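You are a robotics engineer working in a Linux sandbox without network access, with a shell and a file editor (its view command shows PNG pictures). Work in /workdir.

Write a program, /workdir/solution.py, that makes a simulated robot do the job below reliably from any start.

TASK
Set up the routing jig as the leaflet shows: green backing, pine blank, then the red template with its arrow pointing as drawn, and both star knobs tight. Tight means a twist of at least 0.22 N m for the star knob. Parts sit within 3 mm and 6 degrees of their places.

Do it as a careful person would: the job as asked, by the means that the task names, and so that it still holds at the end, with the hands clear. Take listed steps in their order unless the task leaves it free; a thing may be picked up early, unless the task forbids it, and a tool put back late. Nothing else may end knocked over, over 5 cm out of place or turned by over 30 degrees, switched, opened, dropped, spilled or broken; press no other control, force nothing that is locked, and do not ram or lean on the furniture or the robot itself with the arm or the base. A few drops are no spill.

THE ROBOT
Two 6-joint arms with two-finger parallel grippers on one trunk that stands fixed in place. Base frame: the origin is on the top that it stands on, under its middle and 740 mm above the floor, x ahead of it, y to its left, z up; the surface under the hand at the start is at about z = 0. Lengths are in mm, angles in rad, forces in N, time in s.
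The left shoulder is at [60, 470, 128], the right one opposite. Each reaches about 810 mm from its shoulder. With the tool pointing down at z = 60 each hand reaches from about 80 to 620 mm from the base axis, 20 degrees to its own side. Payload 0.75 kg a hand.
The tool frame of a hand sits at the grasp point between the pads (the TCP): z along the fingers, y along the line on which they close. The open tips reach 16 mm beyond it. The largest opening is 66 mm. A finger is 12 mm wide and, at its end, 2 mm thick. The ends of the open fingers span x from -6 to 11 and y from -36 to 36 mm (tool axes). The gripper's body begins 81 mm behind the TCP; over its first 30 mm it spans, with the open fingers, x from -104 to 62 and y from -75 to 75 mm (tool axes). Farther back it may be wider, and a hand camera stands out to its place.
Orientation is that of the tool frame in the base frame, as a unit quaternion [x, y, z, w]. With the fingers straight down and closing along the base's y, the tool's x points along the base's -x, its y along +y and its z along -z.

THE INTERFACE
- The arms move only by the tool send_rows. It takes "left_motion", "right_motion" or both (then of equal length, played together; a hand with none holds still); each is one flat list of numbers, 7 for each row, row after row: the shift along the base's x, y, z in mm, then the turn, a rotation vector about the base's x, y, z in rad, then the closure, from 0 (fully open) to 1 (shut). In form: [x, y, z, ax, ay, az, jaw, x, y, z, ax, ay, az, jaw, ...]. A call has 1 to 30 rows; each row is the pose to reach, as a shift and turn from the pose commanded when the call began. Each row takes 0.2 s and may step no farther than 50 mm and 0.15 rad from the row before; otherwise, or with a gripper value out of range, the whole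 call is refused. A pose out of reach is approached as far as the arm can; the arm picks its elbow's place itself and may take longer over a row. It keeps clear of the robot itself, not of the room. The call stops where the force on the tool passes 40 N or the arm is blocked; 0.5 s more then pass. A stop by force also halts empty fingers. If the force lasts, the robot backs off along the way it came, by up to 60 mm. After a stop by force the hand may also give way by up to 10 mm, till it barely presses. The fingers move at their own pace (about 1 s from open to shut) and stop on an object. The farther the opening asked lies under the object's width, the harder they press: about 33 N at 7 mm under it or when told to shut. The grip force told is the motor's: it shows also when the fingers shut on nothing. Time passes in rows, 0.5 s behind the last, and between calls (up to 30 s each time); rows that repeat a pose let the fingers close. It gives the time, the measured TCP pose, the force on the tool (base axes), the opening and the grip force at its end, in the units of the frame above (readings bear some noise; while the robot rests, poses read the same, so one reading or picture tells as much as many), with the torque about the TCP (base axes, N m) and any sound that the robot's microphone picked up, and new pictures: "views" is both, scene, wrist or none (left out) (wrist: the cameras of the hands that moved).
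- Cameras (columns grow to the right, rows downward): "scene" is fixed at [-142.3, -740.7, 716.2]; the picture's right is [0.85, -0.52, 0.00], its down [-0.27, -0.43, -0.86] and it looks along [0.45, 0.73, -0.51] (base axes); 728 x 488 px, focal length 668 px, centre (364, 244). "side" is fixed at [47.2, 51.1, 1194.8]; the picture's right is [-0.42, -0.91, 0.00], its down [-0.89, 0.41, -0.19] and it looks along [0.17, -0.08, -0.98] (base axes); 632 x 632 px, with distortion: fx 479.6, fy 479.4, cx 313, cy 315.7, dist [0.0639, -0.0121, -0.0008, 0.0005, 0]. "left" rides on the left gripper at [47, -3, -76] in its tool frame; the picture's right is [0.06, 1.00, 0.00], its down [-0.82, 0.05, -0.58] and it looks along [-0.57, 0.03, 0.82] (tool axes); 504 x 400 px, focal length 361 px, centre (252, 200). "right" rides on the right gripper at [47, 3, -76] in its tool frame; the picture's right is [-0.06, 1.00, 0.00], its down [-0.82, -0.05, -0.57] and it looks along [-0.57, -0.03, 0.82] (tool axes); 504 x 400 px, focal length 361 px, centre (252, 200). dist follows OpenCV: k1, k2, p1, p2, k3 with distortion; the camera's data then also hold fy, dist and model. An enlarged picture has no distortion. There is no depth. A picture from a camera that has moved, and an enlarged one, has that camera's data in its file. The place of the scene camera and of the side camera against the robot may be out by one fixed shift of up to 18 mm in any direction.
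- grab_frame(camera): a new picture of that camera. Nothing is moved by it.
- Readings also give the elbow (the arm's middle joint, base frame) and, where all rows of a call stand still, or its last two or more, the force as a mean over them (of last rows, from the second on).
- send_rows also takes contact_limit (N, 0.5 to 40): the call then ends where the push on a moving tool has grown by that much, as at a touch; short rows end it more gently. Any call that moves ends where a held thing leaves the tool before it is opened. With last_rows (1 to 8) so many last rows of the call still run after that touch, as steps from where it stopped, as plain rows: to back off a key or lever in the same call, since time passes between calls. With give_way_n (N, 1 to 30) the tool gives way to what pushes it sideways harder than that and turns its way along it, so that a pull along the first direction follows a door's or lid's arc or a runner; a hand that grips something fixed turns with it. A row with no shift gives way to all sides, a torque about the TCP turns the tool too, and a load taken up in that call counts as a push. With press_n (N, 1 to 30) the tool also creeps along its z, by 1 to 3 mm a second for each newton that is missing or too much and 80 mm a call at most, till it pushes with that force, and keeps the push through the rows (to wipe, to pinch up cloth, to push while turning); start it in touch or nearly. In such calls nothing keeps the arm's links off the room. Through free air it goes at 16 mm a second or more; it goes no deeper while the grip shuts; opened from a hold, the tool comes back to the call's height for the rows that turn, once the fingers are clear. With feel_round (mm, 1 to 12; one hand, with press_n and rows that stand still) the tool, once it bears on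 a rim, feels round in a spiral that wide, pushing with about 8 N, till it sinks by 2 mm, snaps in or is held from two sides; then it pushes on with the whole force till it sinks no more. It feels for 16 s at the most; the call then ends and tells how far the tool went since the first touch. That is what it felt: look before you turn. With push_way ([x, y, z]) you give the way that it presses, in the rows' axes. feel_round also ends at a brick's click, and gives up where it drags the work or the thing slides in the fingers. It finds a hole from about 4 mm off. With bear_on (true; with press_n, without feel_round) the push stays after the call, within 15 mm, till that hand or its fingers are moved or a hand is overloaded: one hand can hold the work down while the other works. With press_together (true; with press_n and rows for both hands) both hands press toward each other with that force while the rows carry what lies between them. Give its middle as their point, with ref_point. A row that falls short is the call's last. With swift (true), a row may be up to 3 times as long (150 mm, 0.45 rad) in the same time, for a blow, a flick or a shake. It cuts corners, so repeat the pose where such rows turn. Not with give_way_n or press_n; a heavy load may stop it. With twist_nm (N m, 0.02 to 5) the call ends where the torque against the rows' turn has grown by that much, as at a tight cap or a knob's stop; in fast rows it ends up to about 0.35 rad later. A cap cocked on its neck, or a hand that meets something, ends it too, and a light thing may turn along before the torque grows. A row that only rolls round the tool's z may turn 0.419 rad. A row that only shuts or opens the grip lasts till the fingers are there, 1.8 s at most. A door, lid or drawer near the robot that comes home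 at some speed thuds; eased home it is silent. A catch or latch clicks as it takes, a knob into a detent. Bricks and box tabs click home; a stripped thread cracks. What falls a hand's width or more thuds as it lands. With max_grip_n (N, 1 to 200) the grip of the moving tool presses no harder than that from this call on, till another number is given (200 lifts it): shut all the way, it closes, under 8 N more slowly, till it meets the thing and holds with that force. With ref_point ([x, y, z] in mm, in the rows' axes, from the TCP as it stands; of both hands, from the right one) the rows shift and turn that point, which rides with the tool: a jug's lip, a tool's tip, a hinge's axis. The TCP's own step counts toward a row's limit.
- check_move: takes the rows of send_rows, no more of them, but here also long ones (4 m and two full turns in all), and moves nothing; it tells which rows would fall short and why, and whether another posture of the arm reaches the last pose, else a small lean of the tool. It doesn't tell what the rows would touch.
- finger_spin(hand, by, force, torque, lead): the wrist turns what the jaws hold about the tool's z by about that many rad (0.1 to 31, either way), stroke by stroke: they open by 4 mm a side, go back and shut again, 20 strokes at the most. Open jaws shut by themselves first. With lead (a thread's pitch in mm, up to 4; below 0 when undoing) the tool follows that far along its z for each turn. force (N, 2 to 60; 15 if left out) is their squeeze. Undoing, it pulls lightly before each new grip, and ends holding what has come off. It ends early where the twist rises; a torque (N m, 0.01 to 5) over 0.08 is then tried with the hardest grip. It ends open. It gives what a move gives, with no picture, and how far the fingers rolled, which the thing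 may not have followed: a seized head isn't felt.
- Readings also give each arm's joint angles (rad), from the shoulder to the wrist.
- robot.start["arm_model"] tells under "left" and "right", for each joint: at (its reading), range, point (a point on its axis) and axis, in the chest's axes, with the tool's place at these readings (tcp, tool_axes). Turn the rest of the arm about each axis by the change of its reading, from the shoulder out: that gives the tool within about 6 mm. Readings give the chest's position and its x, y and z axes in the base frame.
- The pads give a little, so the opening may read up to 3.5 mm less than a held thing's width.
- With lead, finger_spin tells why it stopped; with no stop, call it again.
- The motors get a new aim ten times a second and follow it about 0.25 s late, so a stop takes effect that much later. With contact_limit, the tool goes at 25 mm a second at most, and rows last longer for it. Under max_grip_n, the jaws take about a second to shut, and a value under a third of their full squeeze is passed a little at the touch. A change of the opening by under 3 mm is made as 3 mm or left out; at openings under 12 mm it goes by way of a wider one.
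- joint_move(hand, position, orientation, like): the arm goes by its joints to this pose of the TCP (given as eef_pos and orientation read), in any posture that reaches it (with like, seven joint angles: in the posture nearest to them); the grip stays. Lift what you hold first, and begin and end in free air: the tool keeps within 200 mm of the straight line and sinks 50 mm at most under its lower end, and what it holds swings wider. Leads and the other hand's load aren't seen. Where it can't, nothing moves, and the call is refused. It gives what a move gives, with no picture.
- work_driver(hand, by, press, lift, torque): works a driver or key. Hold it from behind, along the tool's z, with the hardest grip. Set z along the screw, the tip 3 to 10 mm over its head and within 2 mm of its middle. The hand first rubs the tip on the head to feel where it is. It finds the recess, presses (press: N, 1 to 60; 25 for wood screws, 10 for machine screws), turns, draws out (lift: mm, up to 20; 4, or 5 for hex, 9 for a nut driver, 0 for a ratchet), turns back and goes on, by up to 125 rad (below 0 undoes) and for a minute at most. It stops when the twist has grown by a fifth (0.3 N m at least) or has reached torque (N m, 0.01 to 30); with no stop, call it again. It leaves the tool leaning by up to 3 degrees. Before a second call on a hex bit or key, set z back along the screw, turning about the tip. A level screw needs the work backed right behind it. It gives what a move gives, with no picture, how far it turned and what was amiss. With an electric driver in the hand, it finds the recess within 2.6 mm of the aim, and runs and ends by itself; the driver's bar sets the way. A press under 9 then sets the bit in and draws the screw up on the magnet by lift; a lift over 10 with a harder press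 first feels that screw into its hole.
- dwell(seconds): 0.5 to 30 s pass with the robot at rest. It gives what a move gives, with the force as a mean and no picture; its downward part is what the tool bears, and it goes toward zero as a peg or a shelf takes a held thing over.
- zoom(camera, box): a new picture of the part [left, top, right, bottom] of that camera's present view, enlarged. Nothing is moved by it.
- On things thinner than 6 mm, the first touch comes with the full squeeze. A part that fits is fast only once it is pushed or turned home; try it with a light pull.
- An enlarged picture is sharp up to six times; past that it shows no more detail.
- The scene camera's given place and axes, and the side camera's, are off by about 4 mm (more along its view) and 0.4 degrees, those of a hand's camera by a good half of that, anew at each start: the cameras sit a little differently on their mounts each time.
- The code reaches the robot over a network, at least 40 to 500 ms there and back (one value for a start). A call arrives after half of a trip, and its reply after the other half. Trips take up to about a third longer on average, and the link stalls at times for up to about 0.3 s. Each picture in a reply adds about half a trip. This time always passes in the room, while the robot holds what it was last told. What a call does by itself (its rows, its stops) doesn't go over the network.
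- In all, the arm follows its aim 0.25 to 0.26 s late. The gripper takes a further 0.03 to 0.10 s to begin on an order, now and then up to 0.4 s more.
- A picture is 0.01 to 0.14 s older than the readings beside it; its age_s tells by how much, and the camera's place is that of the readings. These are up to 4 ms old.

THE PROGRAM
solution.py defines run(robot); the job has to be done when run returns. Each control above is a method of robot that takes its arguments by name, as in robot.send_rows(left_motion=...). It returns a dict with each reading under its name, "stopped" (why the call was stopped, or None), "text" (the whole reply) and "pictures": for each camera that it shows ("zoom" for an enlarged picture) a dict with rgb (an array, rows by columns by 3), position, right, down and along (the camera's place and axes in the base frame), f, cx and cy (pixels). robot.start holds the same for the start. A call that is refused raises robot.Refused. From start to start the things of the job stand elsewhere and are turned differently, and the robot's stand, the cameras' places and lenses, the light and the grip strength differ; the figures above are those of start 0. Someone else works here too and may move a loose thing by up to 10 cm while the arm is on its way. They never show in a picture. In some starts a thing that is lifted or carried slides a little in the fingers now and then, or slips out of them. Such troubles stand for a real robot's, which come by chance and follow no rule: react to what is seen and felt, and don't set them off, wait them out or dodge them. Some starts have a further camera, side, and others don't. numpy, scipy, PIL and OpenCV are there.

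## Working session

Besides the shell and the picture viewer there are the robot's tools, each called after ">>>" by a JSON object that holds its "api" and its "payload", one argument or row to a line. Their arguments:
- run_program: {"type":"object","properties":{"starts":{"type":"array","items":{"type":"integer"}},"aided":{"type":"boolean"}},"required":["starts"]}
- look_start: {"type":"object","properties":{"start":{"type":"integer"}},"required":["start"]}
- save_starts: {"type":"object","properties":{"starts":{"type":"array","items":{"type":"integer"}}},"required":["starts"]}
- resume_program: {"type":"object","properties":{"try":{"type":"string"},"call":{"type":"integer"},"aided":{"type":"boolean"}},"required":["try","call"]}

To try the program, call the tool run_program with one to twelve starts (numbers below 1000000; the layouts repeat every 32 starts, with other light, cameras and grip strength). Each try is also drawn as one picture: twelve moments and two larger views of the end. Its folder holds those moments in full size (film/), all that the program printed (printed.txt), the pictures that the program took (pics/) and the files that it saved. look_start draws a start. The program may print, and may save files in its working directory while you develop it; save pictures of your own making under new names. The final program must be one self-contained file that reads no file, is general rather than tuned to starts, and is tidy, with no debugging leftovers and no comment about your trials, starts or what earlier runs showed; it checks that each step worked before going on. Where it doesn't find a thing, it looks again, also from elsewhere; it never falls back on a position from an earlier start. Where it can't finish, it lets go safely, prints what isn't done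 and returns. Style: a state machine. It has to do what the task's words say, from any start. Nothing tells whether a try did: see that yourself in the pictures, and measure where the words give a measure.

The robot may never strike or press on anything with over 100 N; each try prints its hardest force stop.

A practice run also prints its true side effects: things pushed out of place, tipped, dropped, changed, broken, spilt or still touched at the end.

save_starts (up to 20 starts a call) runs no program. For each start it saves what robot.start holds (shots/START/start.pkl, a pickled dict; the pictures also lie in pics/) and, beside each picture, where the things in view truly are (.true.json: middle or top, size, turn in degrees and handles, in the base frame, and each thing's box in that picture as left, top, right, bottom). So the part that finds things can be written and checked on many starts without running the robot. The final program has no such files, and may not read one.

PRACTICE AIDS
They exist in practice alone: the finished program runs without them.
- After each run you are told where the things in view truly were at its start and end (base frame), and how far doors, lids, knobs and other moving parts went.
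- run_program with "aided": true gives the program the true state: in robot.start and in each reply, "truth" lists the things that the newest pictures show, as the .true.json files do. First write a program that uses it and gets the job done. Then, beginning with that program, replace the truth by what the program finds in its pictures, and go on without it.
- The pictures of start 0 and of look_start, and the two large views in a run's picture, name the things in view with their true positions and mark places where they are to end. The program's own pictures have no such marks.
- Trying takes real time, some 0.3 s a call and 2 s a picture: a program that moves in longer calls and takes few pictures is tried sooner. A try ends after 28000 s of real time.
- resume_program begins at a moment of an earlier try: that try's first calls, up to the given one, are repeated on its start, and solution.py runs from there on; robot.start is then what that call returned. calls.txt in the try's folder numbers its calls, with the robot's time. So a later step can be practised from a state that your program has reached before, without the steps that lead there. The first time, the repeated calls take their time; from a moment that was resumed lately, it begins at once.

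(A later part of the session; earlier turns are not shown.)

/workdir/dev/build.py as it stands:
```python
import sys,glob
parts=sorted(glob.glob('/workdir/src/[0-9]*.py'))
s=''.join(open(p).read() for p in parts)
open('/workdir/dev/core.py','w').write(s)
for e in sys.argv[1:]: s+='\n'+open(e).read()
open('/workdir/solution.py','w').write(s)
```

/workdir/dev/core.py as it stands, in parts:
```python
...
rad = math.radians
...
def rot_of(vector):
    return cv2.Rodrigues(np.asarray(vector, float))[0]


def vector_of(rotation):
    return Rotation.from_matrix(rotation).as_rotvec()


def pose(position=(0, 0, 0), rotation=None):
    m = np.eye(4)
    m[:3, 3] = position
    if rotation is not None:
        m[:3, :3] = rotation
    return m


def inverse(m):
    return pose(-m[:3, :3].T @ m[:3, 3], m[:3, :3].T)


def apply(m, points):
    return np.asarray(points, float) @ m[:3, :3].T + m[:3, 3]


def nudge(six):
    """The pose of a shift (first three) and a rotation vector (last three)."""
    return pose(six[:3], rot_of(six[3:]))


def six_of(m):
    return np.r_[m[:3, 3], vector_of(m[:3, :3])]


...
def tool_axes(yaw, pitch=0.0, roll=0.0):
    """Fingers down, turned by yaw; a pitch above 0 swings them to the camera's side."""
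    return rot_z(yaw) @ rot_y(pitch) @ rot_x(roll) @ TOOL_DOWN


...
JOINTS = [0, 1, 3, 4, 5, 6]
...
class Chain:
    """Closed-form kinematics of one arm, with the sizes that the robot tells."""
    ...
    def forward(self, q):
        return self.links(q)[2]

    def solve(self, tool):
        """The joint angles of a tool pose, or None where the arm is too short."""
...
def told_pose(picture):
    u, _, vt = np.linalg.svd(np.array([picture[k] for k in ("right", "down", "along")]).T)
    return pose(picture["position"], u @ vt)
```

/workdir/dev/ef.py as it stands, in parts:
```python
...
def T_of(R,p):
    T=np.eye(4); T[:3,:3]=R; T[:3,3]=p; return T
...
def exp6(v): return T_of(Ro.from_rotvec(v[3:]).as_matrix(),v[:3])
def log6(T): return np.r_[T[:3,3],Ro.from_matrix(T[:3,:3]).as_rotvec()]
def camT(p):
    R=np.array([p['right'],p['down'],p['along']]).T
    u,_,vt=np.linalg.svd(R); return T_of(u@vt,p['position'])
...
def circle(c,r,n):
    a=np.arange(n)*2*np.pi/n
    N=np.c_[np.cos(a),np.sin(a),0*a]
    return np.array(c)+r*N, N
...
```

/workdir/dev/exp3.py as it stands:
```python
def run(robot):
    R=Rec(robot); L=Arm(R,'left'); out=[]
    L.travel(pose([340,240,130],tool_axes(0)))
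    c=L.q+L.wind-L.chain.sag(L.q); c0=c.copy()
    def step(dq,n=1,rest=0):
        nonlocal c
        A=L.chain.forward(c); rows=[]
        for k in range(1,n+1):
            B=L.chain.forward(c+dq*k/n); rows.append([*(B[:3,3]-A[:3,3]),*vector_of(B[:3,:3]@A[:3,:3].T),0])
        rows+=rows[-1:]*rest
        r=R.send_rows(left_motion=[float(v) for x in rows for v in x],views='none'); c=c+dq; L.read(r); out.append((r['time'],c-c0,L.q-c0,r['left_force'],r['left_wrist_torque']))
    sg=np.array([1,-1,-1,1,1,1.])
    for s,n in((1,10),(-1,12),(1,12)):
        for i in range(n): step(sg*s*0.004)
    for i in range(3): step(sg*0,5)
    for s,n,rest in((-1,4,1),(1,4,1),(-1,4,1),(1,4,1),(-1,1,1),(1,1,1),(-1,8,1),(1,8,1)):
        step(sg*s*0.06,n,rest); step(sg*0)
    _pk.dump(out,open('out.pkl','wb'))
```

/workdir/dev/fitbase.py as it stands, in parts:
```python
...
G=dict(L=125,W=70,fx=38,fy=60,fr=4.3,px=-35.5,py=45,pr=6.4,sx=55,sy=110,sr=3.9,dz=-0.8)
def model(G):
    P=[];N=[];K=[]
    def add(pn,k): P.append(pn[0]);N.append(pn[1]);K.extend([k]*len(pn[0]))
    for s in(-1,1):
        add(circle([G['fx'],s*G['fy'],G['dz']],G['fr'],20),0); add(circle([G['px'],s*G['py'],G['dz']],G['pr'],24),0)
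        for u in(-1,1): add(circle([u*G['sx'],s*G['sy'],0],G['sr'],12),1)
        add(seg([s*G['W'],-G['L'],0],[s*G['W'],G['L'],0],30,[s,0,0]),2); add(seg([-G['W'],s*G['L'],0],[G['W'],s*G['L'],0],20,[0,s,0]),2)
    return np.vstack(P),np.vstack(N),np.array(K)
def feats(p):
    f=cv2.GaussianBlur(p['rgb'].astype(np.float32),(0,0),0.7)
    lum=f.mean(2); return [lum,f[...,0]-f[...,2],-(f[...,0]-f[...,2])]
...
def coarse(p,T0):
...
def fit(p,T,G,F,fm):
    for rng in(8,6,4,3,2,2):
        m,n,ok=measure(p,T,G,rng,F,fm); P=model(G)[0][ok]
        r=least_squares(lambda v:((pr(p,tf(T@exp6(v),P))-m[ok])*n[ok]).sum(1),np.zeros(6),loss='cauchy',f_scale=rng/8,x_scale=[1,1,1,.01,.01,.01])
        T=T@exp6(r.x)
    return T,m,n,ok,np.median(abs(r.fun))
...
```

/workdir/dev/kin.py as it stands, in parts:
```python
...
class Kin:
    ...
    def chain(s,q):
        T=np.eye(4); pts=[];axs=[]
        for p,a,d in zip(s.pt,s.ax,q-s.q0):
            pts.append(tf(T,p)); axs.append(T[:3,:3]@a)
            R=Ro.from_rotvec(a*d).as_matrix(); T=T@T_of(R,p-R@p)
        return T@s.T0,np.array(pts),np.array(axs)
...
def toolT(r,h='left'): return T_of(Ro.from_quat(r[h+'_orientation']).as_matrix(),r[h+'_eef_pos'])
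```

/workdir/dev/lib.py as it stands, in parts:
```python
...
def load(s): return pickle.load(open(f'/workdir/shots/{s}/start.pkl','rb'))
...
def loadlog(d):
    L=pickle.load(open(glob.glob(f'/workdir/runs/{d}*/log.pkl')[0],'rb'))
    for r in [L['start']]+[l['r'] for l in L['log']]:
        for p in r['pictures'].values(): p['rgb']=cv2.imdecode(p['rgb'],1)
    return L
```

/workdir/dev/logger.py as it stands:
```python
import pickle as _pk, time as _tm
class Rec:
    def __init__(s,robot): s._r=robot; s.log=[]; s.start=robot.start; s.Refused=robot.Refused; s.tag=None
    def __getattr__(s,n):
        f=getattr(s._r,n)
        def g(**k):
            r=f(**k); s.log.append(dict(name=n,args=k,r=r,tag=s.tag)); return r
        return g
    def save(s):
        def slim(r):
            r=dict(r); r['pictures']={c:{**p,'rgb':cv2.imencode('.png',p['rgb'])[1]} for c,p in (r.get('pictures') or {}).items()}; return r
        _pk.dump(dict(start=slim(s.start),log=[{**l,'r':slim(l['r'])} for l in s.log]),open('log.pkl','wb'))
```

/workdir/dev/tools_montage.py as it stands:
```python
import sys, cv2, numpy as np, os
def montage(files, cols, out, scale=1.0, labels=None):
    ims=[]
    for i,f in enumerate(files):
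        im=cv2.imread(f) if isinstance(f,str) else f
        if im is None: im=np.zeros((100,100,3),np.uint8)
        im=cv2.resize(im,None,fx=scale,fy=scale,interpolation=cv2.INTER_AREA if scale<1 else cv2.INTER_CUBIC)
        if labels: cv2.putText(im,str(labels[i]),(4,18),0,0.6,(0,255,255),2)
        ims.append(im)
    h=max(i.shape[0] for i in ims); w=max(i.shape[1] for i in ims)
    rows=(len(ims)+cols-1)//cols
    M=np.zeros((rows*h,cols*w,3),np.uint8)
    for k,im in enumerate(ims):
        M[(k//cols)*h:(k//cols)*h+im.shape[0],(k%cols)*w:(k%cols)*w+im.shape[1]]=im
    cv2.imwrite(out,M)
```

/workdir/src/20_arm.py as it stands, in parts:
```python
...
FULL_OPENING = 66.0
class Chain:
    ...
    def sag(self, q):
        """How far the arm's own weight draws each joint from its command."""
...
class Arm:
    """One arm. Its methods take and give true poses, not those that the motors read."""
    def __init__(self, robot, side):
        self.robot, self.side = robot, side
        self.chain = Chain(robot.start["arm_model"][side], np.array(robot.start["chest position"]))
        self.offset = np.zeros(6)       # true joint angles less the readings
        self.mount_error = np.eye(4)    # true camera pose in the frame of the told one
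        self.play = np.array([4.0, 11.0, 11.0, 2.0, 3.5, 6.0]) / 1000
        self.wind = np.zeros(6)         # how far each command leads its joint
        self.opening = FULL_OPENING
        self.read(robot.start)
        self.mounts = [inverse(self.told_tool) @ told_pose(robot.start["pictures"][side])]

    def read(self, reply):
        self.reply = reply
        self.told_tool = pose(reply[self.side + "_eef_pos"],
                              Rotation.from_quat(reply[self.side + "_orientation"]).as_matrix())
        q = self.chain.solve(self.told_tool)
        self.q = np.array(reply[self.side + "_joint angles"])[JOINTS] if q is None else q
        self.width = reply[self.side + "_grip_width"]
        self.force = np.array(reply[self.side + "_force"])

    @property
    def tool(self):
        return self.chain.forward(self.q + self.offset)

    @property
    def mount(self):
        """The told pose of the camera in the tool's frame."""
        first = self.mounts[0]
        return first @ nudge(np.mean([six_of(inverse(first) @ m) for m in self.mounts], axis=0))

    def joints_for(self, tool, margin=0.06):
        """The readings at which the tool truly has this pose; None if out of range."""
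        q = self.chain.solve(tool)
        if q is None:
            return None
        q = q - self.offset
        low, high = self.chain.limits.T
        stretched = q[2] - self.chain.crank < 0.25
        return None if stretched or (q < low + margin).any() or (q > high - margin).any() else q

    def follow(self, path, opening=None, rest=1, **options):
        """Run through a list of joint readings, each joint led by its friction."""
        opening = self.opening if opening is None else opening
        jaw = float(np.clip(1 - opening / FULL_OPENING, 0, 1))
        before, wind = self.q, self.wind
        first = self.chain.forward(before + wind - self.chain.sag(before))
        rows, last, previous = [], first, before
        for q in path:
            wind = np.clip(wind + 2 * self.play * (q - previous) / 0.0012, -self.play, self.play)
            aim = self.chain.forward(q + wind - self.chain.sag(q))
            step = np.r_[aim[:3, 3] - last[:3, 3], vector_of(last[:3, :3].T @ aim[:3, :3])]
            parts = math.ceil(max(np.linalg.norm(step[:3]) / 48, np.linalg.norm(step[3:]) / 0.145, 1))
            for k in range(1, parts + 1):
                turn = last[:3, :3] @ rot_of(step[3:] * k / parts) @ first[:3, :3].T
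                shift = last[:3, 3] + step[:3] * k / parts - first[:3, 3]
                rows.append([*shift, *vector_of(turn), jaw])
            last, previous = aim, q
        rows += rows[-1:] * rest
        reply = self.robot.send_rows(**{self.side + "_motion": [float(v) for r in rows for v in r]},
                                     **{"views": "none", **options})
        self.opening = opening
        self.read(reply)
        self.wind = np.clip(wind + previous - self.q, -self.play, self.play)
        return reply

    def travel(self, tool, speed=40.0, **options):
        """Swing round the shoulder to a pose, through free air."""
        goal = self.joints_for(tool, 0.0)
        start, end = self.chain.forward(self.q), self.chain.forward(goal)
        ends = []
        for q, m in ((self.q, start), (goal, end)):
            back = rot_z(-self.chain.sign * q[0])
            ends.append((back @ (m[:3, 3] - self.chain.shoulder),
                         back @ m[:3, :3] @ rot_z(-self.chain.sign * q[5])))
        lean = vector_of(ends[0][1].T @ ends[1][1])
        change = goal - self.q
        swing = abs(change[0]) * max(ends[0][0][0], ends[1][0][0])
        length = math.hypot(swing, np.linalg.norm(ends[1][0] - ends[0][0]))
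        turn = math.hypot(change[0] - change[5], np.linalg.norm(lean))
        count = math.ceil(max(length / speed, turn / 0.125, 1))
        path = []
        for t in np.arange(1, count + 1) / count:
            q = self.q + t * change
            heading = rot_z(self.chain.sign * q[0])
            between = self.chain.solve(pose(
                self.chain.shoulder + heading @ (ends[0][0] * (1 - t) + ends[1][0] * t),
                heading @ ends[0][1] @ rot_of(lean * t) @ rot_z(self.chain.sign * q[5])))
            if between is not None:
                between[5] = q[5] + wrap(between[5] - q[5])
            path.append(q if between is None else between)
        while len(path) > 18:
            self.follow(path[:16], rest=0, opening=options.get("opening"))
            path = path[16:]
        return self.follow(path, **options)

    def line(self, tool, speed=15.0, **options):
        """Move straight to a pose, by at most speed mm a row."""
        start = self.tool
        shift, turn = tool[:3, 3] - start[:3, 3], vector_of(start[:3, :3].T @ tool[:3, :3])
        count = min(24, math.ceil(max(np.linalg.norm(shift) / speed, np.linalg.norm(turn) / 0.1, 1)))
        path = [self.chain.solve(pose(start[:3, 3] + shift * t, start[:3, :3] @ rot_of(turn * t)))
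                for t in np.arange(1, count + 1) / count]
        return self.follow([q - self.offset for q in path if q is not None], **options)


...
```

>>> {"api": "run_program", "payload": {
  "starts": [10,14]
}}

```text
start 10: the program crashed; ended at 52 s after 47 calls; force stops 0; side effects: none; picture: runs/006_start10/film.png
truly, at the start (base frame, mm): aluminum fence middle [411.0, 240.0, 25.0], turned 170.0 degrees; fiberboard backing middle [406.0, 588.0, 6.0], turned -161.0 degrees; pine blank middle [444.0, -31.0, 10.0], turned 19.0 degrees; arrow template middle [408.0, 475.0, 16.0], turned -5.0 degrees; stop peg middle [173.0, 37.0, 20.0], turned 106.0 degrees; spacer collar middle [254.0, 278.0, 5.0], turned 160.0 degrees; stop peg middle [218.0, 361.0, 20.0], turned -102.0 degrees; spacer collar middle [174.0, 236.0, 5.0], turned 109.0 degrees; star knob middle [200.0, 419.0, 12.0], turned -153.0 degrees; star knob middle [255.0, 120.0, 12.0], turned -8.0 degrees; thumb nut middle [424.0, -351.0, 149.0], turned -90.0 degrees; amber pane middle [378.0, -351.0, 78.0], turned 0.0 degrees; lantern roof middle [378.0, -305.0, 165.0], turned -90.0 degrees; scrap tray middle [408.0, -540.0, 13.0], turned -90.0 degrees; amber pane middle [332.0, -305.0, 78.0], turned -90.0 degrees; thumb nut middle [332.0, -259.0, 149.0], turned -90.0 degrees
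truly, at the end (base frame, mm): aluminum fence middle [411.0, 240.0, 25.0], turned 170.0 degrees; fiberboard backing middle [406.0, 588.0, 6.0], turned -161.0 degrees; pine blank middle [444.0, -31.0, 10.0], turned 19.0 degrees; arrow template middle [408.0, 475.0, 16.0], turned -5.0 degrees; stop peg middle [173.0, 37.0, 20.0], turned 106.0 degrees; spacer collar middle [254.0, 278.0, 5.0], turned 160.0 degrees; stop peg middle [218.0, 361.0, 20.0], turned -102.0 degrees; spacer collar middle [174.0, 236.0, 5.0], turned 109.0 degrees; star knob middle [200.0, 419.0, 12.0], turned -153.0 degrees; star knob middle [255.0, 120.0, 12.0], turned -8.0 degrees; thumb nut middle [424.0, -351.0, 149.0], turned -90.0 degrees; amber pane middle [378.0, -351.0, 78.0], turned 0.0 degrees; lantern roof middle [378.0, -305.0, 165.0], turned -90.0 degrees; peg holder middle [398.0, 90.0, 10.0], turned -90.0 degrees; scrap tray middle [408.0, -540.0, 13.0], turned -90.0 degrees; amber pane middle [332.0, -305.0, 78.0], turned -90.0 degrees
Traceback (most recent call last):
  File "solution.py", line 300, in run
    step(sg*s*0.06,n,rest); step(sg*0)
    ~~~~^^^^^^^^^^^^^^^^^^
  File "solution.py", line 294, in step
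    r=R.send_rows(left_motion=[float(v) for x in rows for v in x],views='none'); c=c+dq; L.read(r); out.append((r['time'],c-c0,L.q-c0,r['left_force'],r['left_wrist_torque']))
  File "solution.py", line 277, in g
    r=f(**k); s.log.append(dict(name=n,args=k,r=r,tag=s.tag)); return r
Refused: row 1 steps farther than a row can; nothing moved

start 14: the program crashed; ended at 50 s after 47 calls; force stops 0; side effects: none; picture: runs/006_start14/film.png
truly, at the start (base frame, mm): aluminum fence middle [192.0, -29.0, 10.0], turned 89.0 degrees; fiberboard backing middle [442.0, 242.0, 6.0], turned -86.0 degrees; pine blank middle [356.0, -138.0, 10.0], turned 5.0 degrees; arrow template middle [370.0, 410.0, 16.0], turned -1.0 degrees; stop peg middle [462.0, 24.0, 20.0], turned -109.0 degrees; spacer collar middle [446.0, 25.0, 5.0], turned -175.0 degrees; stop peg middle [248.0, -103.0, 6.0], turned 16.0 degrees; spacer collar middle [229.0, 384.0, 5.0], turned -167.0 degrees; star knob middle [211.0, 190.0, 12.0], turned 177.0 degrees; star knob middle [178.0, 272.0, 12.0], turned 109.0 degrees; cracked pane middle [358.0, -233.0, 67.0], turned 0.0 degrees; peg holder middle [307.0, -22.0, 10.0], turned -91.0 degrees; pane stand middle [358.0, -230.0, 15.0], turned 0.0 degrees; routing jig leaflet middle [593.0, 176.0, 133.0], turned -89.0 degrees; amber pane middle [328.0, -359.0, 78.0], turned -180.0 degrees; lantern roof middle [328.0, -405.0, 165.0], turned -90.0 degrees
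truly, at the end (base frame, mm): aluminum fence middle [192.0, -29.0, 10.0], turned 89.0 degrees; fiberboard backing middle [442.0, 242.0, 6.0], turned -86.0 degrees; pine blank middle [356.0, -138.0, 10.0], turned 5.0 degrees; arrow template middle [370.0, 410.0, 16.0], turned -1.0 degrees; stop peg middle [462.0, 24.0, 20.0], turned -109.0 degrees; spacer collar middle [446.0, 25.0, 5.0], turned -175.0 degrees; stop peg middle [248.0, -103.0, 6.0], turned 16.0 degrees; spacer collar middle [229.0, 384.0, 5.0], turned -167.0 degrees; star knob middle [211.0, 190.0, 12.0], turned 177.0 degrees; star knob middle [178.0, 272.0, 12.0], turned 109.0 degrees; template rest middle [370.0, 410.0, 6.0], turned -1.0 degrees; routing jig leaflet middle [593.0, 176.0, 133.0], turned -89.0 degrees; cracked pane middle [358.0, -233.0, 67.0], turned 0.0 degrees; peg holder middle [307.0, -22.0, 10.0], turned -91.0 degrees; pane stand middle [358.0, -230.0, 15.0], turned 0.0 degrees; amber pane middle [328.0, -359.0, 78.0], turned -180.0 degrees
Traceback (most recent call last):
  File "solution.py", line 300, in run
    step(sg*s*0.06,n,rest); step(sg*0)
    ~~~~^^^^^^^^^^^^^^^^^^
  File "solution.py", line 294, in step
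    r=R.send_rows(left_motion=[float(v) for x in rows for v in x],views='none'); c=c+dq; L.read(r); out.append((r['time'],c-c0,L.q-c0,r['left_force'],r['left_wrist_torque']))
  File "solution.py", line 277, in g
    r=f(**k); s.log.append(dict(name=n,args=k,r=r,tag=s.tag)); return r
Refused: row 1 steps farther than a row can; nothing moved
```

```bash
cd /workdir; python3 -c "
import pickle,numpy as np
np.set_printoptions(suppress=True,linewidth=200,precision=1)
A=[pickle.load(open(f'runs/006_start{s}/out.pkl','rb')) for s in(10,14)]
sg=np.array([1,-1,-1,1,1,1.])
for a,b in zip(*A): print('%5.1f %4d'%(a[0],round(a[1][0]*1000)),' '.join('%5.1f'%v for v in (a[1]-a[2])*1000*sg),' | ',' '.join('%5.1f'%v for v in (b[1]-b[2])*1000*sg))
"
```

```text
Traceback (most recent call last):
  File "<string>", line 4, in <module>
    A=[pickle.load(open(f'runs/006_start{s}/out.pkl','rb')) for s in(10,14)]
                   ~~~~^^^^^^^^^^^^^^^^^^^^^^^^^^^^^^^^^^^
FileNotFoundError: [Errno 2] No such file or directory: 'runs/006_start10/out.pkl'
```

```bash
cd /workdir; sed -i 's/(-1,1,1),(1,1,1),/(-1,2,1),(1,2,1),/' dev/exp3.py; python3 dev/build.py dev/logger.py dev/exp3.py
```

```text
(no output)
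```

>>> {"api": "run_program", "payload": {
  "starts": [14]
}}

```text
start 14: the program ran to its end; ended at 62 s after 54 calls; force stops 0; side effects: none; picture: runs/007_start14/film.png
truly, at the start (base frame, mm): aluminum fence middle [192.0, -29.0, 10.0], turned 89.0 degrees; fiberboard backing middle [442.0, 242.0, 6.0], turned -86.0 degrees; pine blank middle [356.0, -138.0, 10.0], turned 5.0 degrees; arrow template middle [370.0, 410.0, 16.0], turned -1.0 degrees; stop peg middle [462.0, 24.0, 20.0], turned -109.0 degrees; spacer collar middle [446.0, 25.0, 5.0], turned -175.0 degrees; stop peg middle [248.0, -103.0, 6.0], turned 16.0 degrees; spacer collar middle [229.0, 384.0, 5.0], turned -167.0 degrees; star knob middle [211.0, 190.0, 12.0], turned 177.0 degrees; star knob middle [178.0, 272.0, 12.0], turned 109.0 degrees; cracked pane middle [358.0, -233.0, 67.0], turned 0.0 degrees; peg holder middle [307.0, -22.0, 10.0], turned -91.0 degrees; pane stand middle [358.0, -230.0, 15.0], turned 0.0 degrees; routing jig leaflet middle [593.0, 176.0, 133.0], turned -89.0 degrees; amber pane middle [328.0, -359.0, 78.0], turned -180.0 degrees; lantern roof middle [328.0, -405.0, 165.0], turned -90.0 degrees
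truly, at the end (base frame, mm): aluminum fence middle [192.0, -29.0, 10.0], turned 89.0 degrees; fiberboard backing middle [442.0, 242.0, 6.0], turned -86.0 degrees; pine blank middle [356.0, -138.0, 10.0], turned 5.0 degrees; arrow template middle [370.0, 410.0, 16.0], turned -1.0 degrees; stop peg middle [462.0, 24.0, 20.0], turned -109.0 degrees; spacer collar middle [446.0, 25.0, 5.0], turned -175.0 degrees; stop peg middle [248.0, -103.0, 6.0], turned 16.0 degrees; spacer collar middle [229.0, 384.0, 5.0], turned -167.0 degrees; star knob middle [211.0, 190.0, 12.0], turned 177.0 degrees; star knob middle [178.0, 272.0, 12.0], turned 109.0 degrees; template rest middle [370.0, 410.0, 6.0], turned -1.0 degrees; routing jig leaflet middle [593.0, 176.0, 133.0], turned -89.0 degrees; cracked pane middle [358.0, -233.0, 67.0], turned 0.0 degrees; peg holder middle [307.0, -22.0, 10.0], turned -91.0 degrees; pane stand middle [358.0, -230.0, 15.0], turned 0.0 degrees; amber pane middle [328.0, -359.0, 78.0], turned -180.0 degrees
```

```bash
cd /workdir; python3 -c "
import pickle,numpy as np
np.set_printoptions(suppress=True,linewidth=200,precision=1)
A=pickle.load(open(f'runs/007_start14/out.pkl','rb'))
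sg=np.array([1,-1,-1,1,1,1.])
for a in A: print('%5.1f %4d'%(a[0],round(a[1][0]*1000)),' '.join('%5.1f'%v for v in (a[1]-a[2])*1000*sg))
"
```

```text
  2.8    4   4.7  19.1   6.6   3.5   3.7   0.3
  3.7    8   1.4  22.5   9.9   7.8   3.6  -1.0
  4.7   12   6.3  23.4  13.0  -1.4   0.9   4.0
  5.6   16   1.7  23.0  15.6   4.2  -2.1   4.8
  6.6   20   2.0  24.0  16.4   4.8   1.2  -1.9
  7.5   24   4.7  18.4  19.7   2.2   2.8   4.6
  8.4   28   0.7  21.2  16.8   6.3  -1.1  -1.6
  9.4   32   0.4  19.0  16.9   7.1  -1.7  -1.2
 10.3   36   5.0  16.4  18.6   0.3  -0.3   6.2
 11.2   40   1.8  21.0  17.3   4.7  -3.6   4.7
 12.2   36  -2.0  16.1  13.5   0.3  -2.7   1.1
 13.1   32  -6.5  10.5  11.4   1.7  -0.3  -2.7
 14.1   28  -4.1   6.1  11.8  -2.7   2.4  -4.1
 15.1   24  -5.9   3.1   8.9   0.7  -0.5  -7.9
 16.0   20  -4.4  -0.0   5.5  -3.5  -3.1  -6.3
 16.9   16  -6.7   3.9   4.6  -1.0  -4.1  -8.3
 17.9   12  -4.6   1.6   2.2  -5.2  -4.8  -8.1
 18.9    8  -7.3  -2.6   9.6  -0.4   3.0  -7.3
 19.8    4  -8.0  -0.4   9.6   0.6   2.5  -7.4
 20.8    0  -2.9  -2.4  10.0  -2.0   3.7  -6.8
 21.7   -4  -5.6  -0.1   7.2   0.8  -0.8  -9.6
 22.6   -8  -5.3  -4.3  10.8  -4.5   1.1 -10.9
 23.6   -4  -1.0   2.4  14.6   4.7   1.0  -6.3
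 24.6    0   2.1   5.0  18.2   6.0   0.1  -2.3
 25.5    4   1.7  10.4  17.2   1.4  -3.1   0.0
 26.4    8   6.1  13.4  20.4  -0.5  -1.5   4.3
 27.4   12   4.9  16.5  18.2   3.2  -1.8   5.1
 28.4   16   1.8  18.5  17.0   5.3  -0.8   6.5
 29.3   20   0.1  21.0  20.4   9.3   1.2   2.8
 30.3   24   4.9  19.0  20.3  -0.5   1.1   1.6
 31.2   28   4.7  17.3  21.4   3.1   2.1   3.4
 32.1   32   3.8  18.3  20.2   2.5   2.0   3.6
 33.1   36   1.1  20.0  20.1   6.4   2.6   0.8
 34.0   40   4.8  20.2  20.8  -0.1   3.1   5.2
 35.8   40   3.9  20.6  18.6  -0.0   1.3   4.3
 37.5   40   2.7  20.1  17.5  -0.2   2.6   3.1
 39.2   40   2.5  20.4  15.5  -0.2   0.8   2.8
 41.0  -20  -3.3   1.5   8.0  -2.6   0.7  -3.7
 41.9  -20  -3.2   1.0   9.8  -2.6   1.9  -3.6
 43.6   40  -0.3  18.6  21.1   3.0   2.0   3.3
 44.6   40   0.5  17.9  20.9   1.4   2.4   4.5
 46.3  -20  -6.2   1.8   4.2  -0.6  -7.0  -9.1
 47.2  -20  -5.9   1.8   4.8  -0.6  -6.3  -8.9
 49.0   40   1.4  16.7  22.7   2.7   4.5   5.0
 50.0   40   2.2  16.2  22.7   1.1   5.3   6.3
 51.3  -20  -3.9   8.0  -0.3  -0.6  -5.1  -5.0
 52.2  -20  -3.7   8.0   0.4  -0.6  -4.4  -4.8
 53.6   40   1.3  17.6  19.9   1.4   1.1   3.2
 54.5   40   1.9  16.9  20.2  -0.2   2.0   4.3
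 57.1  -20  -7.0   3.4   6.3  -1.3   2.4  -7.9
 58.0  -20  -6.9   3.2   7.2  -1.3   3.2  -7.8
 60.5   40  -1.4  17.9  21.2   5.9   1.6   1.3
 61.5   40  -1.5  18.0  19.9   5.9   0.6   1.2
```

```bash
cd /workdir/dev; python3 -c "
from lib import *; from core import *
np.set_printoptions(suppress=True,linewidth=200,precision=1)
L=loadlog('005_start14'); st=L['start']
ch=Chain(st['arm_model']['left'],np.array(st['chest position']))
for l in L['log'][:11]:
    r=l['r']; T=pose(r['left_eef_pos'],Rotation.from_quat(r['left_orientation']).as_matrix())
    s=str((ch.solve(T)-np.array(r['left_joint angles'])[JOINTS])*1000)
    if 'left' in r['pictures']: s+=str(six_of(inverse(inverse(pose(st['left_eef_pos'],Rotation.from_quat(st['left_orientation']).as_matrix()))@told_pose(st['pictures']['left']))@inverse(T)@told_pose(r['pictures']['left']))*[1,1,1,1e3,1e3,1e3])
    print(s)
A=pickle.load(open(f'../runs/007_start14/out.pkl','rb'))
c0=ch.solve(pose([340,240,130],tool_axes(0)))
for a in A[:24]:
    C=ch.forward(c0+a[1]); Q=ch.forward(c0+a[2]); print(C[:3,3]-Q[:3,3], vector_of(C[:3,:3]@tool_axes(0).T)*1000, vector_of(Q[:3,:3]@tool_axes(0).T)*1000)
"
```

```text
[ 0.5  0.2  0.3  0.1 -0.2  1.5]
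[ 0.5 -0.5 -0.5  0.1 -0.8  1.5]
[-0.7  0.9 -0.6  0.4 -0.3  0.5]
[ 2.1 -0.7  0.6 -1.1 -1.8  1.5][0.6 0.1 0.1 0.6 1.  1. ]
[-0.3  1.1 -1.2 -0.4  0.7  0.5][1.2 0.1 0.2 0.4 0.4 0.6]
[ 0.4  1.7 -0.8 -1.7  0.8  2.6][ 0.2 -0.1 -0.  -0.3 -1.8  0.4]
[ 2.5  1.  -0.4 -2.   0.8  3.8]
[ 1.4  1.6 -2.3 -1.2  0.4  2.7]
[-1.8  1.  -0.3  0.7 -1.4 -0.3]
[ 2.1  1.3  0.1 -1.1  0.8  2.4][ 0.2  0.8  0.8 -2.2 -0.1  1.1]
[ 0.3  1.8 -2.4  1.5  1.7  0.9][1.6 0.9 0.9 0.5 0.6 0.6]
[-0.6 -2.6  8.8] [-5.5 -0.7  1.2] [11.1 14.2  4.5]
[ 0.4 -2.9 11. ] [-11.   -1.2   2.4] [13.2 16.1  2.5]
[ 1.4 -3.8 12.2] [-16.5  -1.8   3.6] [ 5.3 26.2  6.6]
[ 2.7 -4.2 12.8] [-22.   -2.3   4.7] [ 7.4 26.1  0.6]
[ 2.2 -4.  13.4] [-27.6  -2.7   5.7] [ 1.5 24.   8.6]
[ 2.3 -4.8 12.3] [-33.1  -3.1   6.7] [-8.5 22.1  6.6]
[ 2.6 -4.2 12.6] [-38.7  -3.4   7.7] [-8.4 21.9  8.6]
[ 2.6 -4.3 11.8] [-44.3  -3.7   8.6] [-14.3  19.9   8.6]
[ 2.4 -4.6 11.4] [-49.9  -3.9   9.4] [-26.3  22.    8.7]
[ 2.7 -4.5 12.7] [-55.5  -4.1  10.3] [-24.2  23.9   6.7]
[ 3.4 -2.1  9.8] [-49.9  -3.9   9.4] [-28.2  19.9   6.7]
[ 3.6 -0.5  7.2] [-44.3  -3.7   8.6] [-28.3  11.9   4.7]
[ 3.4 -0.3  5.6] [-38.7  -3.4   7.7] [-30.3  10.    8.7]
[ 3.3 -0.2  3.7] [-33.1  -3.1   6.7] [-24.4   6.    8.6]
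[3.1 0.3 1.6] [-27.6  -2.7   5.7] [-24.5   6.1   8.6]
[3.3 0.6 2.7] [-22.   -2.3   4.7] [-14.5   8.1   6.6]
[2.9 1.  1.2] [-16.5  -1.8   3.6] [-14.6   8.1   8.6]
[3.5 0.7 1.8] [-11.   -1.2   2.4] [-8.7  2.1  2.5]
[3.6 0.6 2.6] [-5.5 -0.7  1.2] [-0.8  4.2  0.5]
[ 2.6 -0.3  2. ] [-0. -0.  0.] [1.1 4.2 4.5]
[3. 0. 2.] [ 5.5  0.7 -1.3] [11.1  6.2  2.5]
[4.1 0.2 1.5] [10.9  1.5 -2.6] [11.   8.3  4.5]
[ 2.9 -3.   4.9] [ 5.5  0.7 -1.3] [19.  10.2  2.4]
[ 3.  -4.9  6.9] [-0. -0.  0.] [19.  14.2  2.5]
```

```bash
cd /workdir/dev; cat > an3.py <<'EOF'
from fitbase import *; from kin import toolT; import core
np.set_printoptions(suppress=True,linewidth=200,precision=2)
G.update(fx=38.4,fr=4.2,px=-35.2,pr=6.25,sr=3.8,dz=-0.6)
log=pickle.load(open('../runs/004_start6/log.pkl','rb')); st=load(6)
ch=core.Chain(st['arm_model']['left'],np.array([0,0,128.])); print(ch.upper,ch.fore,ch.hand,ch.crank)
L=[l for l in log if 'left' in l['pics']]; pics=[l['pics']['left'] for l in L]
mx=np.max([p['rgb'].max(2) for p in pics],0); fm=cv2.dilate((mx<75).astype(np.uint8),np.ones((7,7))).astype(np.float32)
TB=T_of(np.eye(3),[328,245,18])
mounts=[inv(toolT(l['r']))@camT(p) for l,p in zip(L,pics)]
M=mounts[0]@exp6(np.mean([log6(inv(mounts[0])@m) for m in mounts],0)); print('mount scatter',np.std([log6(inv(M)@m) for m in mounts],0)*[1,1,1,1e3,1e3,1e3])
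D=[]
for l,p in zip(L,pics):
    F=feats(p); T,m,n,ok,e=fit(p,coarse(p,inv(camT(p))@TB),G,F,fm)
    if e<0.3: D.append((p,T,m,n,ok,np.array([np.array(l['r']['left_joint angles'])[core.JOINTS],ch.solve(toolT(l['r'])),ch.solve(camT(p)@inv(M))])))
Q=np.array([d[-1] for d in D])
for a,b in((0,1),(0,2),(1,2)): print(a,b,np.std(Q[:,a]-Q[:,b],0)*1000, np.std([log6(inv(ch.forward(x))@ch.forward(y)) for x,y in zip(Q[:,a],Q[:,b])],0)*[1,1,1,1e3,1e3,1e3])
P=model(G)[0]
def run(w):
  def cam(x,q): return ch.forward(w@q+np.radians(x[:6]))@M@exp6(np.r_[x[6:9],np.radians(x[9:12])])
  def res(x):
    B=T_of(np.eye(3),[328+x[12],245+x[13],18]); out=[]
    for p,T,m,n,ok,q in D: out.append(((pr(p,tf(inv(cam(x,q))@B,P[ok]))-m[ok])*n[ok]).sum(1)*0.3)
    return np.r_[np.concatenate(out),x[:6]/30,x[6:9]/2,x[9:12]/.25]
  r=least_squares(res,np.zeros(14),loss='soft_l1',f_scale=1.); x=r.x
  B=T_of(np.eye(3),[328+x[12],245+x[13],18])
  E=np.array([log6(inv(B)@cam(x,q)@T) for p,T,m,n,ok,q in D])
  print(w,x,'px',round(np.median(abs(r.fun))/.3,3),np.std(E,0)*[1,1,1,1e3,1e3,1e3])
for w in([1,0,0],[0,1,0],[0,0,1],[.5,0,.5],[1/3,1/3,1/3]): run(np.array(w))
EOF
python3 an3.py
```

```text
305.86940023480605 300.00794989466533 199.831879338608 0.1960745414751693
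mount scatter [0.43 0.56 0.38 0.75 1.04 1.  ]
0 1 [0.93 0.79 1.31 1.35 1.62 1.18] [0.26 0.21 0.28 1.39 1.09 0.91]
0 2 [0.73 0.8  1.12 0.92 0.83 1.14] [0.66 0.53 0.3  0.73 1.02 0.69]
1 2 [0.96 1.19 1.87 0.95 1.57 1.29] [0.6  0.49 0.29 1.29 0.76 0.66]
[1 0 0] [-0.95 -0.04 -0.13  3.36 -1.44 -2.14  3.24 -0.58 -1.59  0.09  0.   -0.02 15.18 -2.82] px 0.283 [0.23 0.3  0.36 1.82 1.49 0.95]
[0 1 0] [-1.32 -0.1  -0.16  3.3  -1.52 -2.57  4.02 -0.84 -1.14  0.13  0.02 -0.02 17.47 -1.13] px 0.211 [0.18 0.18 0.24 1.52 1.66 1.08]
[0 0 1] [-1.19 -0.2  -0.22  3.35 -1.37 -2.42  3.25 -1.58 -0.36  0.09  0.02 -0.01 15.87 -2.63] px 0.162 [0.16 0.15 0.24 1.33 1.26 0.82]
[0.5 0.  0.5] [-1.08 -0.12 -0.17  3.36 -1.41 -2.28  3.25 -1.09 -0.97  0.09  0.01 -0.02 15.53 -2.71] px 0.191 [0.12 0.18 0.28 1.53 1.14 0.8 ]
[0.33 0.33 0.33] [-1.16 -0.12 -0.17  3.34 -1.45 -2.38  3.5  -1.01 -1.02  0.1   0.01 -0.02 16.18 -2.19] px 0.171 [0.12 0.14 0.25 1.4  1.21 0.79]
```

```bash
cd /workdir/dev; cat > an4.py <<'EOF'
from lib import *; from core import *
np.set_printoptions(suppress=True,linewidth=200,precision=2)
def tool(r,h): return pose(r[h+'_eef_pos'],Rotation.from_quat(r[h+'_orientation']).as_matrix())
log=pickle.load(open('../runs/004_start6/log.pkl','rb'))
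D=[(tool(l['r'],'left'),told_pose(l['pics']['left']),np.array(l['r']['left_joint angles'])[JOINTS]) for l in log if 'left' in l['pics']]
M0=inverse(D[0][0])@D[0][1]
for t,c,q in D: print(six_of(inverse(t)@c@inverse(M0))*[1,1,1,1e3,1e3,1e3],q)
r=least_squares(lambda x:np.concatenate([six_of(inverse(pose(x[6:9])@t@nudge(x[:6])@M0)@c)*[1,1,1,100,100,100] for t,c,q in D]),np.zeros(9))
print(r.x,r.fun.reshape(-1,6).std(0))
EOF
python3 an4.py
```

```text
[ 0. -0.  0.  0.  0.  0.] [ 0.9  -0.2   2.02 -0.01  1.31  0.9 ]
[-0.64 -0.09  0.24 -1.65 -1.14  0.75] [ 0.72 -0.03  1.67  0.17  1.71  0.74]
[-0.8   0.08  0.1  -0.9  -1.2   1.81] [0.57 0.26 1.28 0.3  2.04 0.65]
[-0.18 -0.07 -0.19  1.15 -1.45  1.19] [ 1.18 -0.33  2.12 -0.17  1.29  1.2 ]
[-0.52  0.07 -0.07  0.3   0.29  2.09] [ 0.66 -0.41  2.09  0.01  1.47 -0.04]
[-1.24  0.07  0.13 -1.34 -0.82  0.35] [ 0.32 -0.19  1.88  0.02  1.46 -1.25]
[-1.39  0.75  0.39 -1.66  0.58  3.01] [ 0.33  0.18  1.46  0.01  1.51 -2.1 ]
[-1.52  1.2   0.12 -3.18 -1.53  1.12] [ 0.48  0.41  1.12  0.01  1.62 -2.67]
[-1.74  1.08 -0.41 -0.29 -0.62  1.21] [ 0.69  0.02  1.58 -0.36  1.49 -1.75]
[-1.86  0.29 -0.43 -2.74 -1.86  1.44] [ 0.77  0.09  1.5  -0.34  1.86 -0.85]
[-1.22 -0.38 -0.54 -0.17  0.02  0.71] [ 0.95  0.09  1.54 -0.2   1.92  0.18]
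[-0.57  0.27  0.31 -1.52 -0.97  2.14] [ 0.43 -0.12  1.78  0.37  1.68  0.48]
[ 0.13  0.41  0.2   0.68 -1.01  0.99] [ 1.03  0.01  1.67 -0.02  1.46  1.72]
[-0.16  1.22 -0.1  -2.76 -0.25  1.41] [ 0.9   0.38  1.17 -0.02  1.61  2.46]
[-0.6   0.45  0.37 -0.02  0.5   1.16] [0.65 0.07 1.42 0.37 1.73 1.42]
[-0.11  0.2  -0.26 -2.19 -0.28  1.19] [ 0.88 -0.18  2.01  0.01  1.32  0.87]
[-0.73  0.65 -1.13 -0.   -0.    0.   -0.51 -0.58 -1.16] [0.15 0.13 0.15 0.08 0.1  0.1 ]
```

```bash
cd /workdir/dev; python3 -c "
from lib import *; from core import *
np.set_printoptions(suppress=True,linewidth=200,precision=4)
A=[];E=[];Ms={'left':[],'right':[]};F=[]
for s in range(32):
    st=load(s)
    for h in('left','right'):
        m=st['arm_model'][h]; ch=Chain(m,np.array([0,0,128.])); A.append([ch.upper,ch.fore,ch.hand,ch.crank])
        ch.crank=math.atan2(60,300); ch.upper=math.hypot(60,300); ch.fore=300; ch.hand=199.8
        T=pose(st[h+'_eef_pos'],Rotation.from_quat(st[h+'_orientation']).as_matrix())
        E.append(np.r_[six_of(inverse(T)@ch.forward(np.array(st[h+'_joint angles'])[JOINTS])),six_of(inverse(T)@ch.forward(np.array(m['at'])[JOINTS]))]*np.tile([1,1,1,1e3,1e3,1e3],2))
        Ms[h].append(inverse(T)@told_pose(st['pictures'][h])); p=st['pictures'][h]; F.append([p['f'],p['cx'],p['cy'],*p['rgb'].shape[:2],'dist' in p])
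print(np.mean(A,0),np.std(A,0)); print(np.mean(E,0).round(2),np.std(E,0).round(2))
for h in Ms:
    M0=Ms[h][0]; d=np.array([six_of(inverse(M0)@m) for m in Ms[h]]); print(M0@nudge(d.mean(0)),d.std(0))
print(np.unique(np.array(F),axis=0))
print([(load(s)['pictures']['scene']['f'],load(s)['pictures']['scene']['rgb'].shape[:2]) for s in range(6)])
"
```

```text
[305.8835 300.0059 199.7487   0.1959] [0.0313 0.0404 0.0292 0.0001]
[-0.26 -0.01  0.1  -0.25  0.4   0.09 -0.26 -0.06  0.12 -0.21  0.59  0.06] [0.3  0.35 0.32 0.89 1.33 1.32 0.15 0.28 0.16 0.72 0.71 0.99]
[[  0.0599  -0.8166  -0.5742  46.9993]
 [  0.9982   0.049    0.0344  -2.9065]
 [  0.      -0.5752   0.818  -74.7176]
 [  0.       0.       0.       1.    ]] [0.5041 0.4894 0.3759 0.0011 0.0008 0.001 ]
[[ -0.0599  -0.8167  -0.5739  47.1094]
 [  0.9982  -0.049   -0.0344   3.0031]
 [ -0.      -0.5749   0.8182 -76.1028]
 [  0.       0.       0.       1.    ]] [0.9365 0.7532 0.4744 0.0011 0.001  0.0012]
[[360.7 252.  200.  400.  504.    0. ]]
[(668.4, (488, 728)), (547.7, (488, 728)), (670.4, (488, 728)), (670.4, (488, 728)), (631.3, (488, 728)), (507.2, (488, 728))]
```

```bash
cd /workdir; python3 - <<'EOF'
import re
s=open('src/20_arm.py').read()
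old=s[s.index('    def read(self, reply):'):s.index('    def joints_for')]
new='''    def read(self, reply):
        """Take in a reply. The joint angles are coarse and the told axes noisy: blend them."""
        q = np.array(reply[self.side + "_joint angles"])[JOINTS]
        told = pose(reply[self.side + "_eef_pos"],
                    Rotation.from_quat(reply[self.side + "_orientation"]).as_matrix())
        back = inverse(self.chain.forward(q))
        slope = np.array([six_of(back @ self.chain.forward(q + step)) for step in np.eye(6) * 1e-4]).T / 1e-4
        weight = 1 / np.array([0.12, 0.12, 0.12, 0.002, 0.002, 0.002])
        self.q = q + np.linalg.lstsq(np.vstack([slope * weight[:, None], np.eye(6) / 0.0007]),
                                     np.r_[six_of(back @ told) * weight, np.zeros(6)], rcond=None)[0]
        self.reply = reply
        self.width = reply[self.side + "_grip_width"]
        self.force = np.array(reply[self.side + "_force"])

    @property
    def tool(self):
        return self.chain.forward(self.q + self.offset)

'''
s=s.replace(old,new)
s=s.replace('''        self.mount_error = np.eye(4)    # true camera pose in the frame of the told one
''','')
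s=s.replace('''        self.mounts = [inverse(self.told_tool) @ told_pose(robot.start["pictures"][side])]
''','''        self.told_mount = inverse(self.tool) @ told_pose(robot.start["pictures"][side])
        self.mount = self.told_mount    # the camera's pose in the tool's frame
''')
old=s[s.index('    def follow('):s.index('    def travel(')]
new='''    def follow(self, path, opening=None, rest=1, relax=True, **options):
        """Run through a list of joint readings, each joint's command leading it by its friction.

        With relax, a last row takes that lead back, so that the joints do not creep on.
        """
        opening = self.opening if opening is None else opening
        jaw = float(np.clip(1 - opening / FULL_OPENING, 0, 1))
        previous, wind, commands = self.q, self.wind, []
        first = last = self.chain.forward(previous + wind - self.chain.sag(previous))
        for q in path:
            wind = np.clip(wind + self.play * (q - previous) / 0.0005, -self.play, self.play)
            commands.append(q + wind - self.chain.sag(q))
            previous = q
        commands += commands[-1:] * rest + [commands[-1] - wind] * relax
        rows = []
        for command in commands:
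            aim = self.chain.forward(command)
            shift, turn = aim[:3, 3] - last[:3, 3], vector_of(last[:3, :3].T @ aim[:3, :3])
            parts = math.ceil(max(np.linalg.norm(shift) / 48, np.linalg.norm(turn) / 0.145, 1))
            for t in np.arange(1, parts + 1) / parts:
                rows += [*(last[:3, 3] + shift * t - first[:3, 3]),
                         *vector_of(last[:3, :3] @ rot_of(turn * t) @ first[:3, :3].T), jaw]
            last = aim
        reply = self.robot.send_rows(**{self.side + "_motion": [float(v) for v in rows],
                                        "views": "none", **options})
        self.opening = opening
        self.read(reply)
        self.wind = np.clip(wind + previous - self.q, -self.play, self.play) - wind * relax
        return reply

    def learn_play(self):
        """Rock all joints to and fro to learn how far friction lets each one trail."""
        middle, swing = self.q, np.array([1, -1, -1, 1, 1, 1]) * 0.02
        misses = []
        for way in (1, -1, 1, -1):
            goal = middle + way * swing
            self.follow([self.q + (goal - self.q) * t for t in (1 / 3, 2 / 3, 1)], relax=False)
            misses.append((goal - self.q) * np.sign(way * swing))
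        before = self.play
        self.play = np.clip(before + np.mean(misses[1:], axis=0) / 2, 0.0005, 0.03)
        self.wind = -np.sign(swing) * self.play

'''
s=s.replace(old,new)
s=s.replace('self.follow(path[:16], rest=0, opening=options.get("opening"))','self.follow(path[:16], options.get("opening"), rest=0, relax=False)')
s=s.replace('''        path = [self.chain.solve(pose(start[:3, 3] + shift * t, start[:3, :3] @ rot_of(turn * t)))
                for t in np.arange(1, count + 1) / count]
        return self.follow([q - self.offset for q in path if q is not None], **options)''','''        path = [self.chain.solve(pose(start[:3, 3] + shift * t, start[:3, :3] @ rot_of(turn * t)))
                for t in np.arange(1, count + 1) / count]
        return self.follow([q - self.offset for q in path if q is not None] or [self.q], **options)''')
s=s.replace("np.array([4.0, 11.0, 11.0, 2.0, 3.5, 6.0])","np.array([4.0, 10.0, 8.0, 2.5, 2.0, 6.0])")
open('src/20_arm.py','w').write(s)
EOF
python3 dev/build.py; cd dev; cat > cover.py <<'EOF'
from lib import *; from core import *
class Fake: pass
r=Fake(); r.start=load(6)
arms={h:Arm(r,h) for h in('left','right')}
fm=np.zeros((400,504),np.uint8)
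cv2.fillPoly(fm,[np.array([[0,150],[122,115],[130,160],[30,400],[0,400]]),np.array([[360,130],[504,185],[504,400],[440,400],[348,165]])],1)
SURVEY={'left':[((260,300,300),-20,0),((380,470,300),150,25),((330,260,230),80,5),((400,330,290),-170,20),((300,330,220),-100,0),((190,190,310),-170,20),((260,110,290),-100,5),((190,310,260),-50,-5)],
'right':[((230,-130,270),60,0),((400,-130,280),-110,25),((300,-30,220),115,-10),((380,-70,240),170,10),((190,-70,300),-100,25),((230,-20,230),10,0,20)]}
if __name__=='__main__':
  xs=np.arange(620,-20,-4.); ys=np.arange(680,-260,-4.); X=np.stack(np.broadcast_arrays(xs[:,None],ys[None,:],10.),-1)
  ims=[]
  for h,V in SURVEY.items():
    a=arms[h]
    for p,yaw,pitch,*roll in V:
        T=pose(p,tool_axes(rad(yaw),rad(pitch),rad(roll[0]) if roll else 0)); q=a.chain.solve(T)
        C=apply(inverse(T@a.mount),X); u=252+360.7*C[...,0]/C[...,2]; v=200+360.7*C[...,1]/C[...,2]
        ok=(u>0)&(u<503)&(v>0)&(v<399)&(C[...,2]>0); ok&=fm[v.clip(0,399).astype(int),u.clip(0,503).astype(int)]==0
        im=np.zeros(ok.shape+(3,),np.uint8); im[ok]=np.clip(255-(np.linalg.norm(C[ok],axis=1)[:,None]-300)*.5,40,255)
        for bx,by in((328,195),(398,295)): cv2.rectangle(im,(int((680-by-125)/4),int((620-bx-70)/4)),(int((680-by+125)/4),int((620-bx+70)/4)),(0,128,255),1)
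        cv2.circle(im,(170,155),12,(0,0,255)); ims.append(im); print(h,p,yaw,pitch,None if q is None else q.round(2),a.joints_for(T,0.1) is not None)
  montage(ims,4,'../tmp/a.png')
EOF
python3 cover.py
```

```text
left (260, 300, 300) -20 0 [ 0.7  -0.29  1.64 -0.    1.8   0.35] True
left (380, 470, 300) 150 25 [-0.17 -0.34  1.75  0.28  1.4   2.45] True
left (330, 260, 230) 80 5 [ 0.61 -0.08  1.66  0.08  1.52  2.01] True
left (400, 330, 290) -170 20 [ 0.51 -0.15  1.57 -0.22  1.45 -2.46] True
left (300, 330, 220) -100 0 [ 0.53 -0.27  1.88 -0.    1.53 -1.22] True
left (190, 190, 310) -170 20 [ 1.36 -0.18  1.53 -0.36  1.76 -1.68] True
left (260, 110, 290) -100 5 [ 1.09  0.28  1.   -0.06  1.94 -0.67] True
left (190, 310, 260) -50 -5 [ 0.89 -0.56  1.98 -0.    1.63  0.02] True
right (230, -130, 270) 60 0 [1.11 0.08 1.33 0.   1.73 0.06] True
right (400, -130, 280) -110 25 [0.7  0.17 1.24 0.22 1.35 2.61] True
right (300, -30, 220) 115 -10 [ 1.01  0.45  0.97  0.15  1.62 -0.98] True
right (380, -70, 240) 170 10 [ 0.96  0.56  0.73 -0.16  1.78 -2.05] True
right (190, -70, 300) -100 25 [ 1.22 -0.06  1.46  0.08  1.31  2.96] False
right (230, -20, 230) 10 0 [1.13 0.22 1.32 0.21 1.32 0.93] True
```

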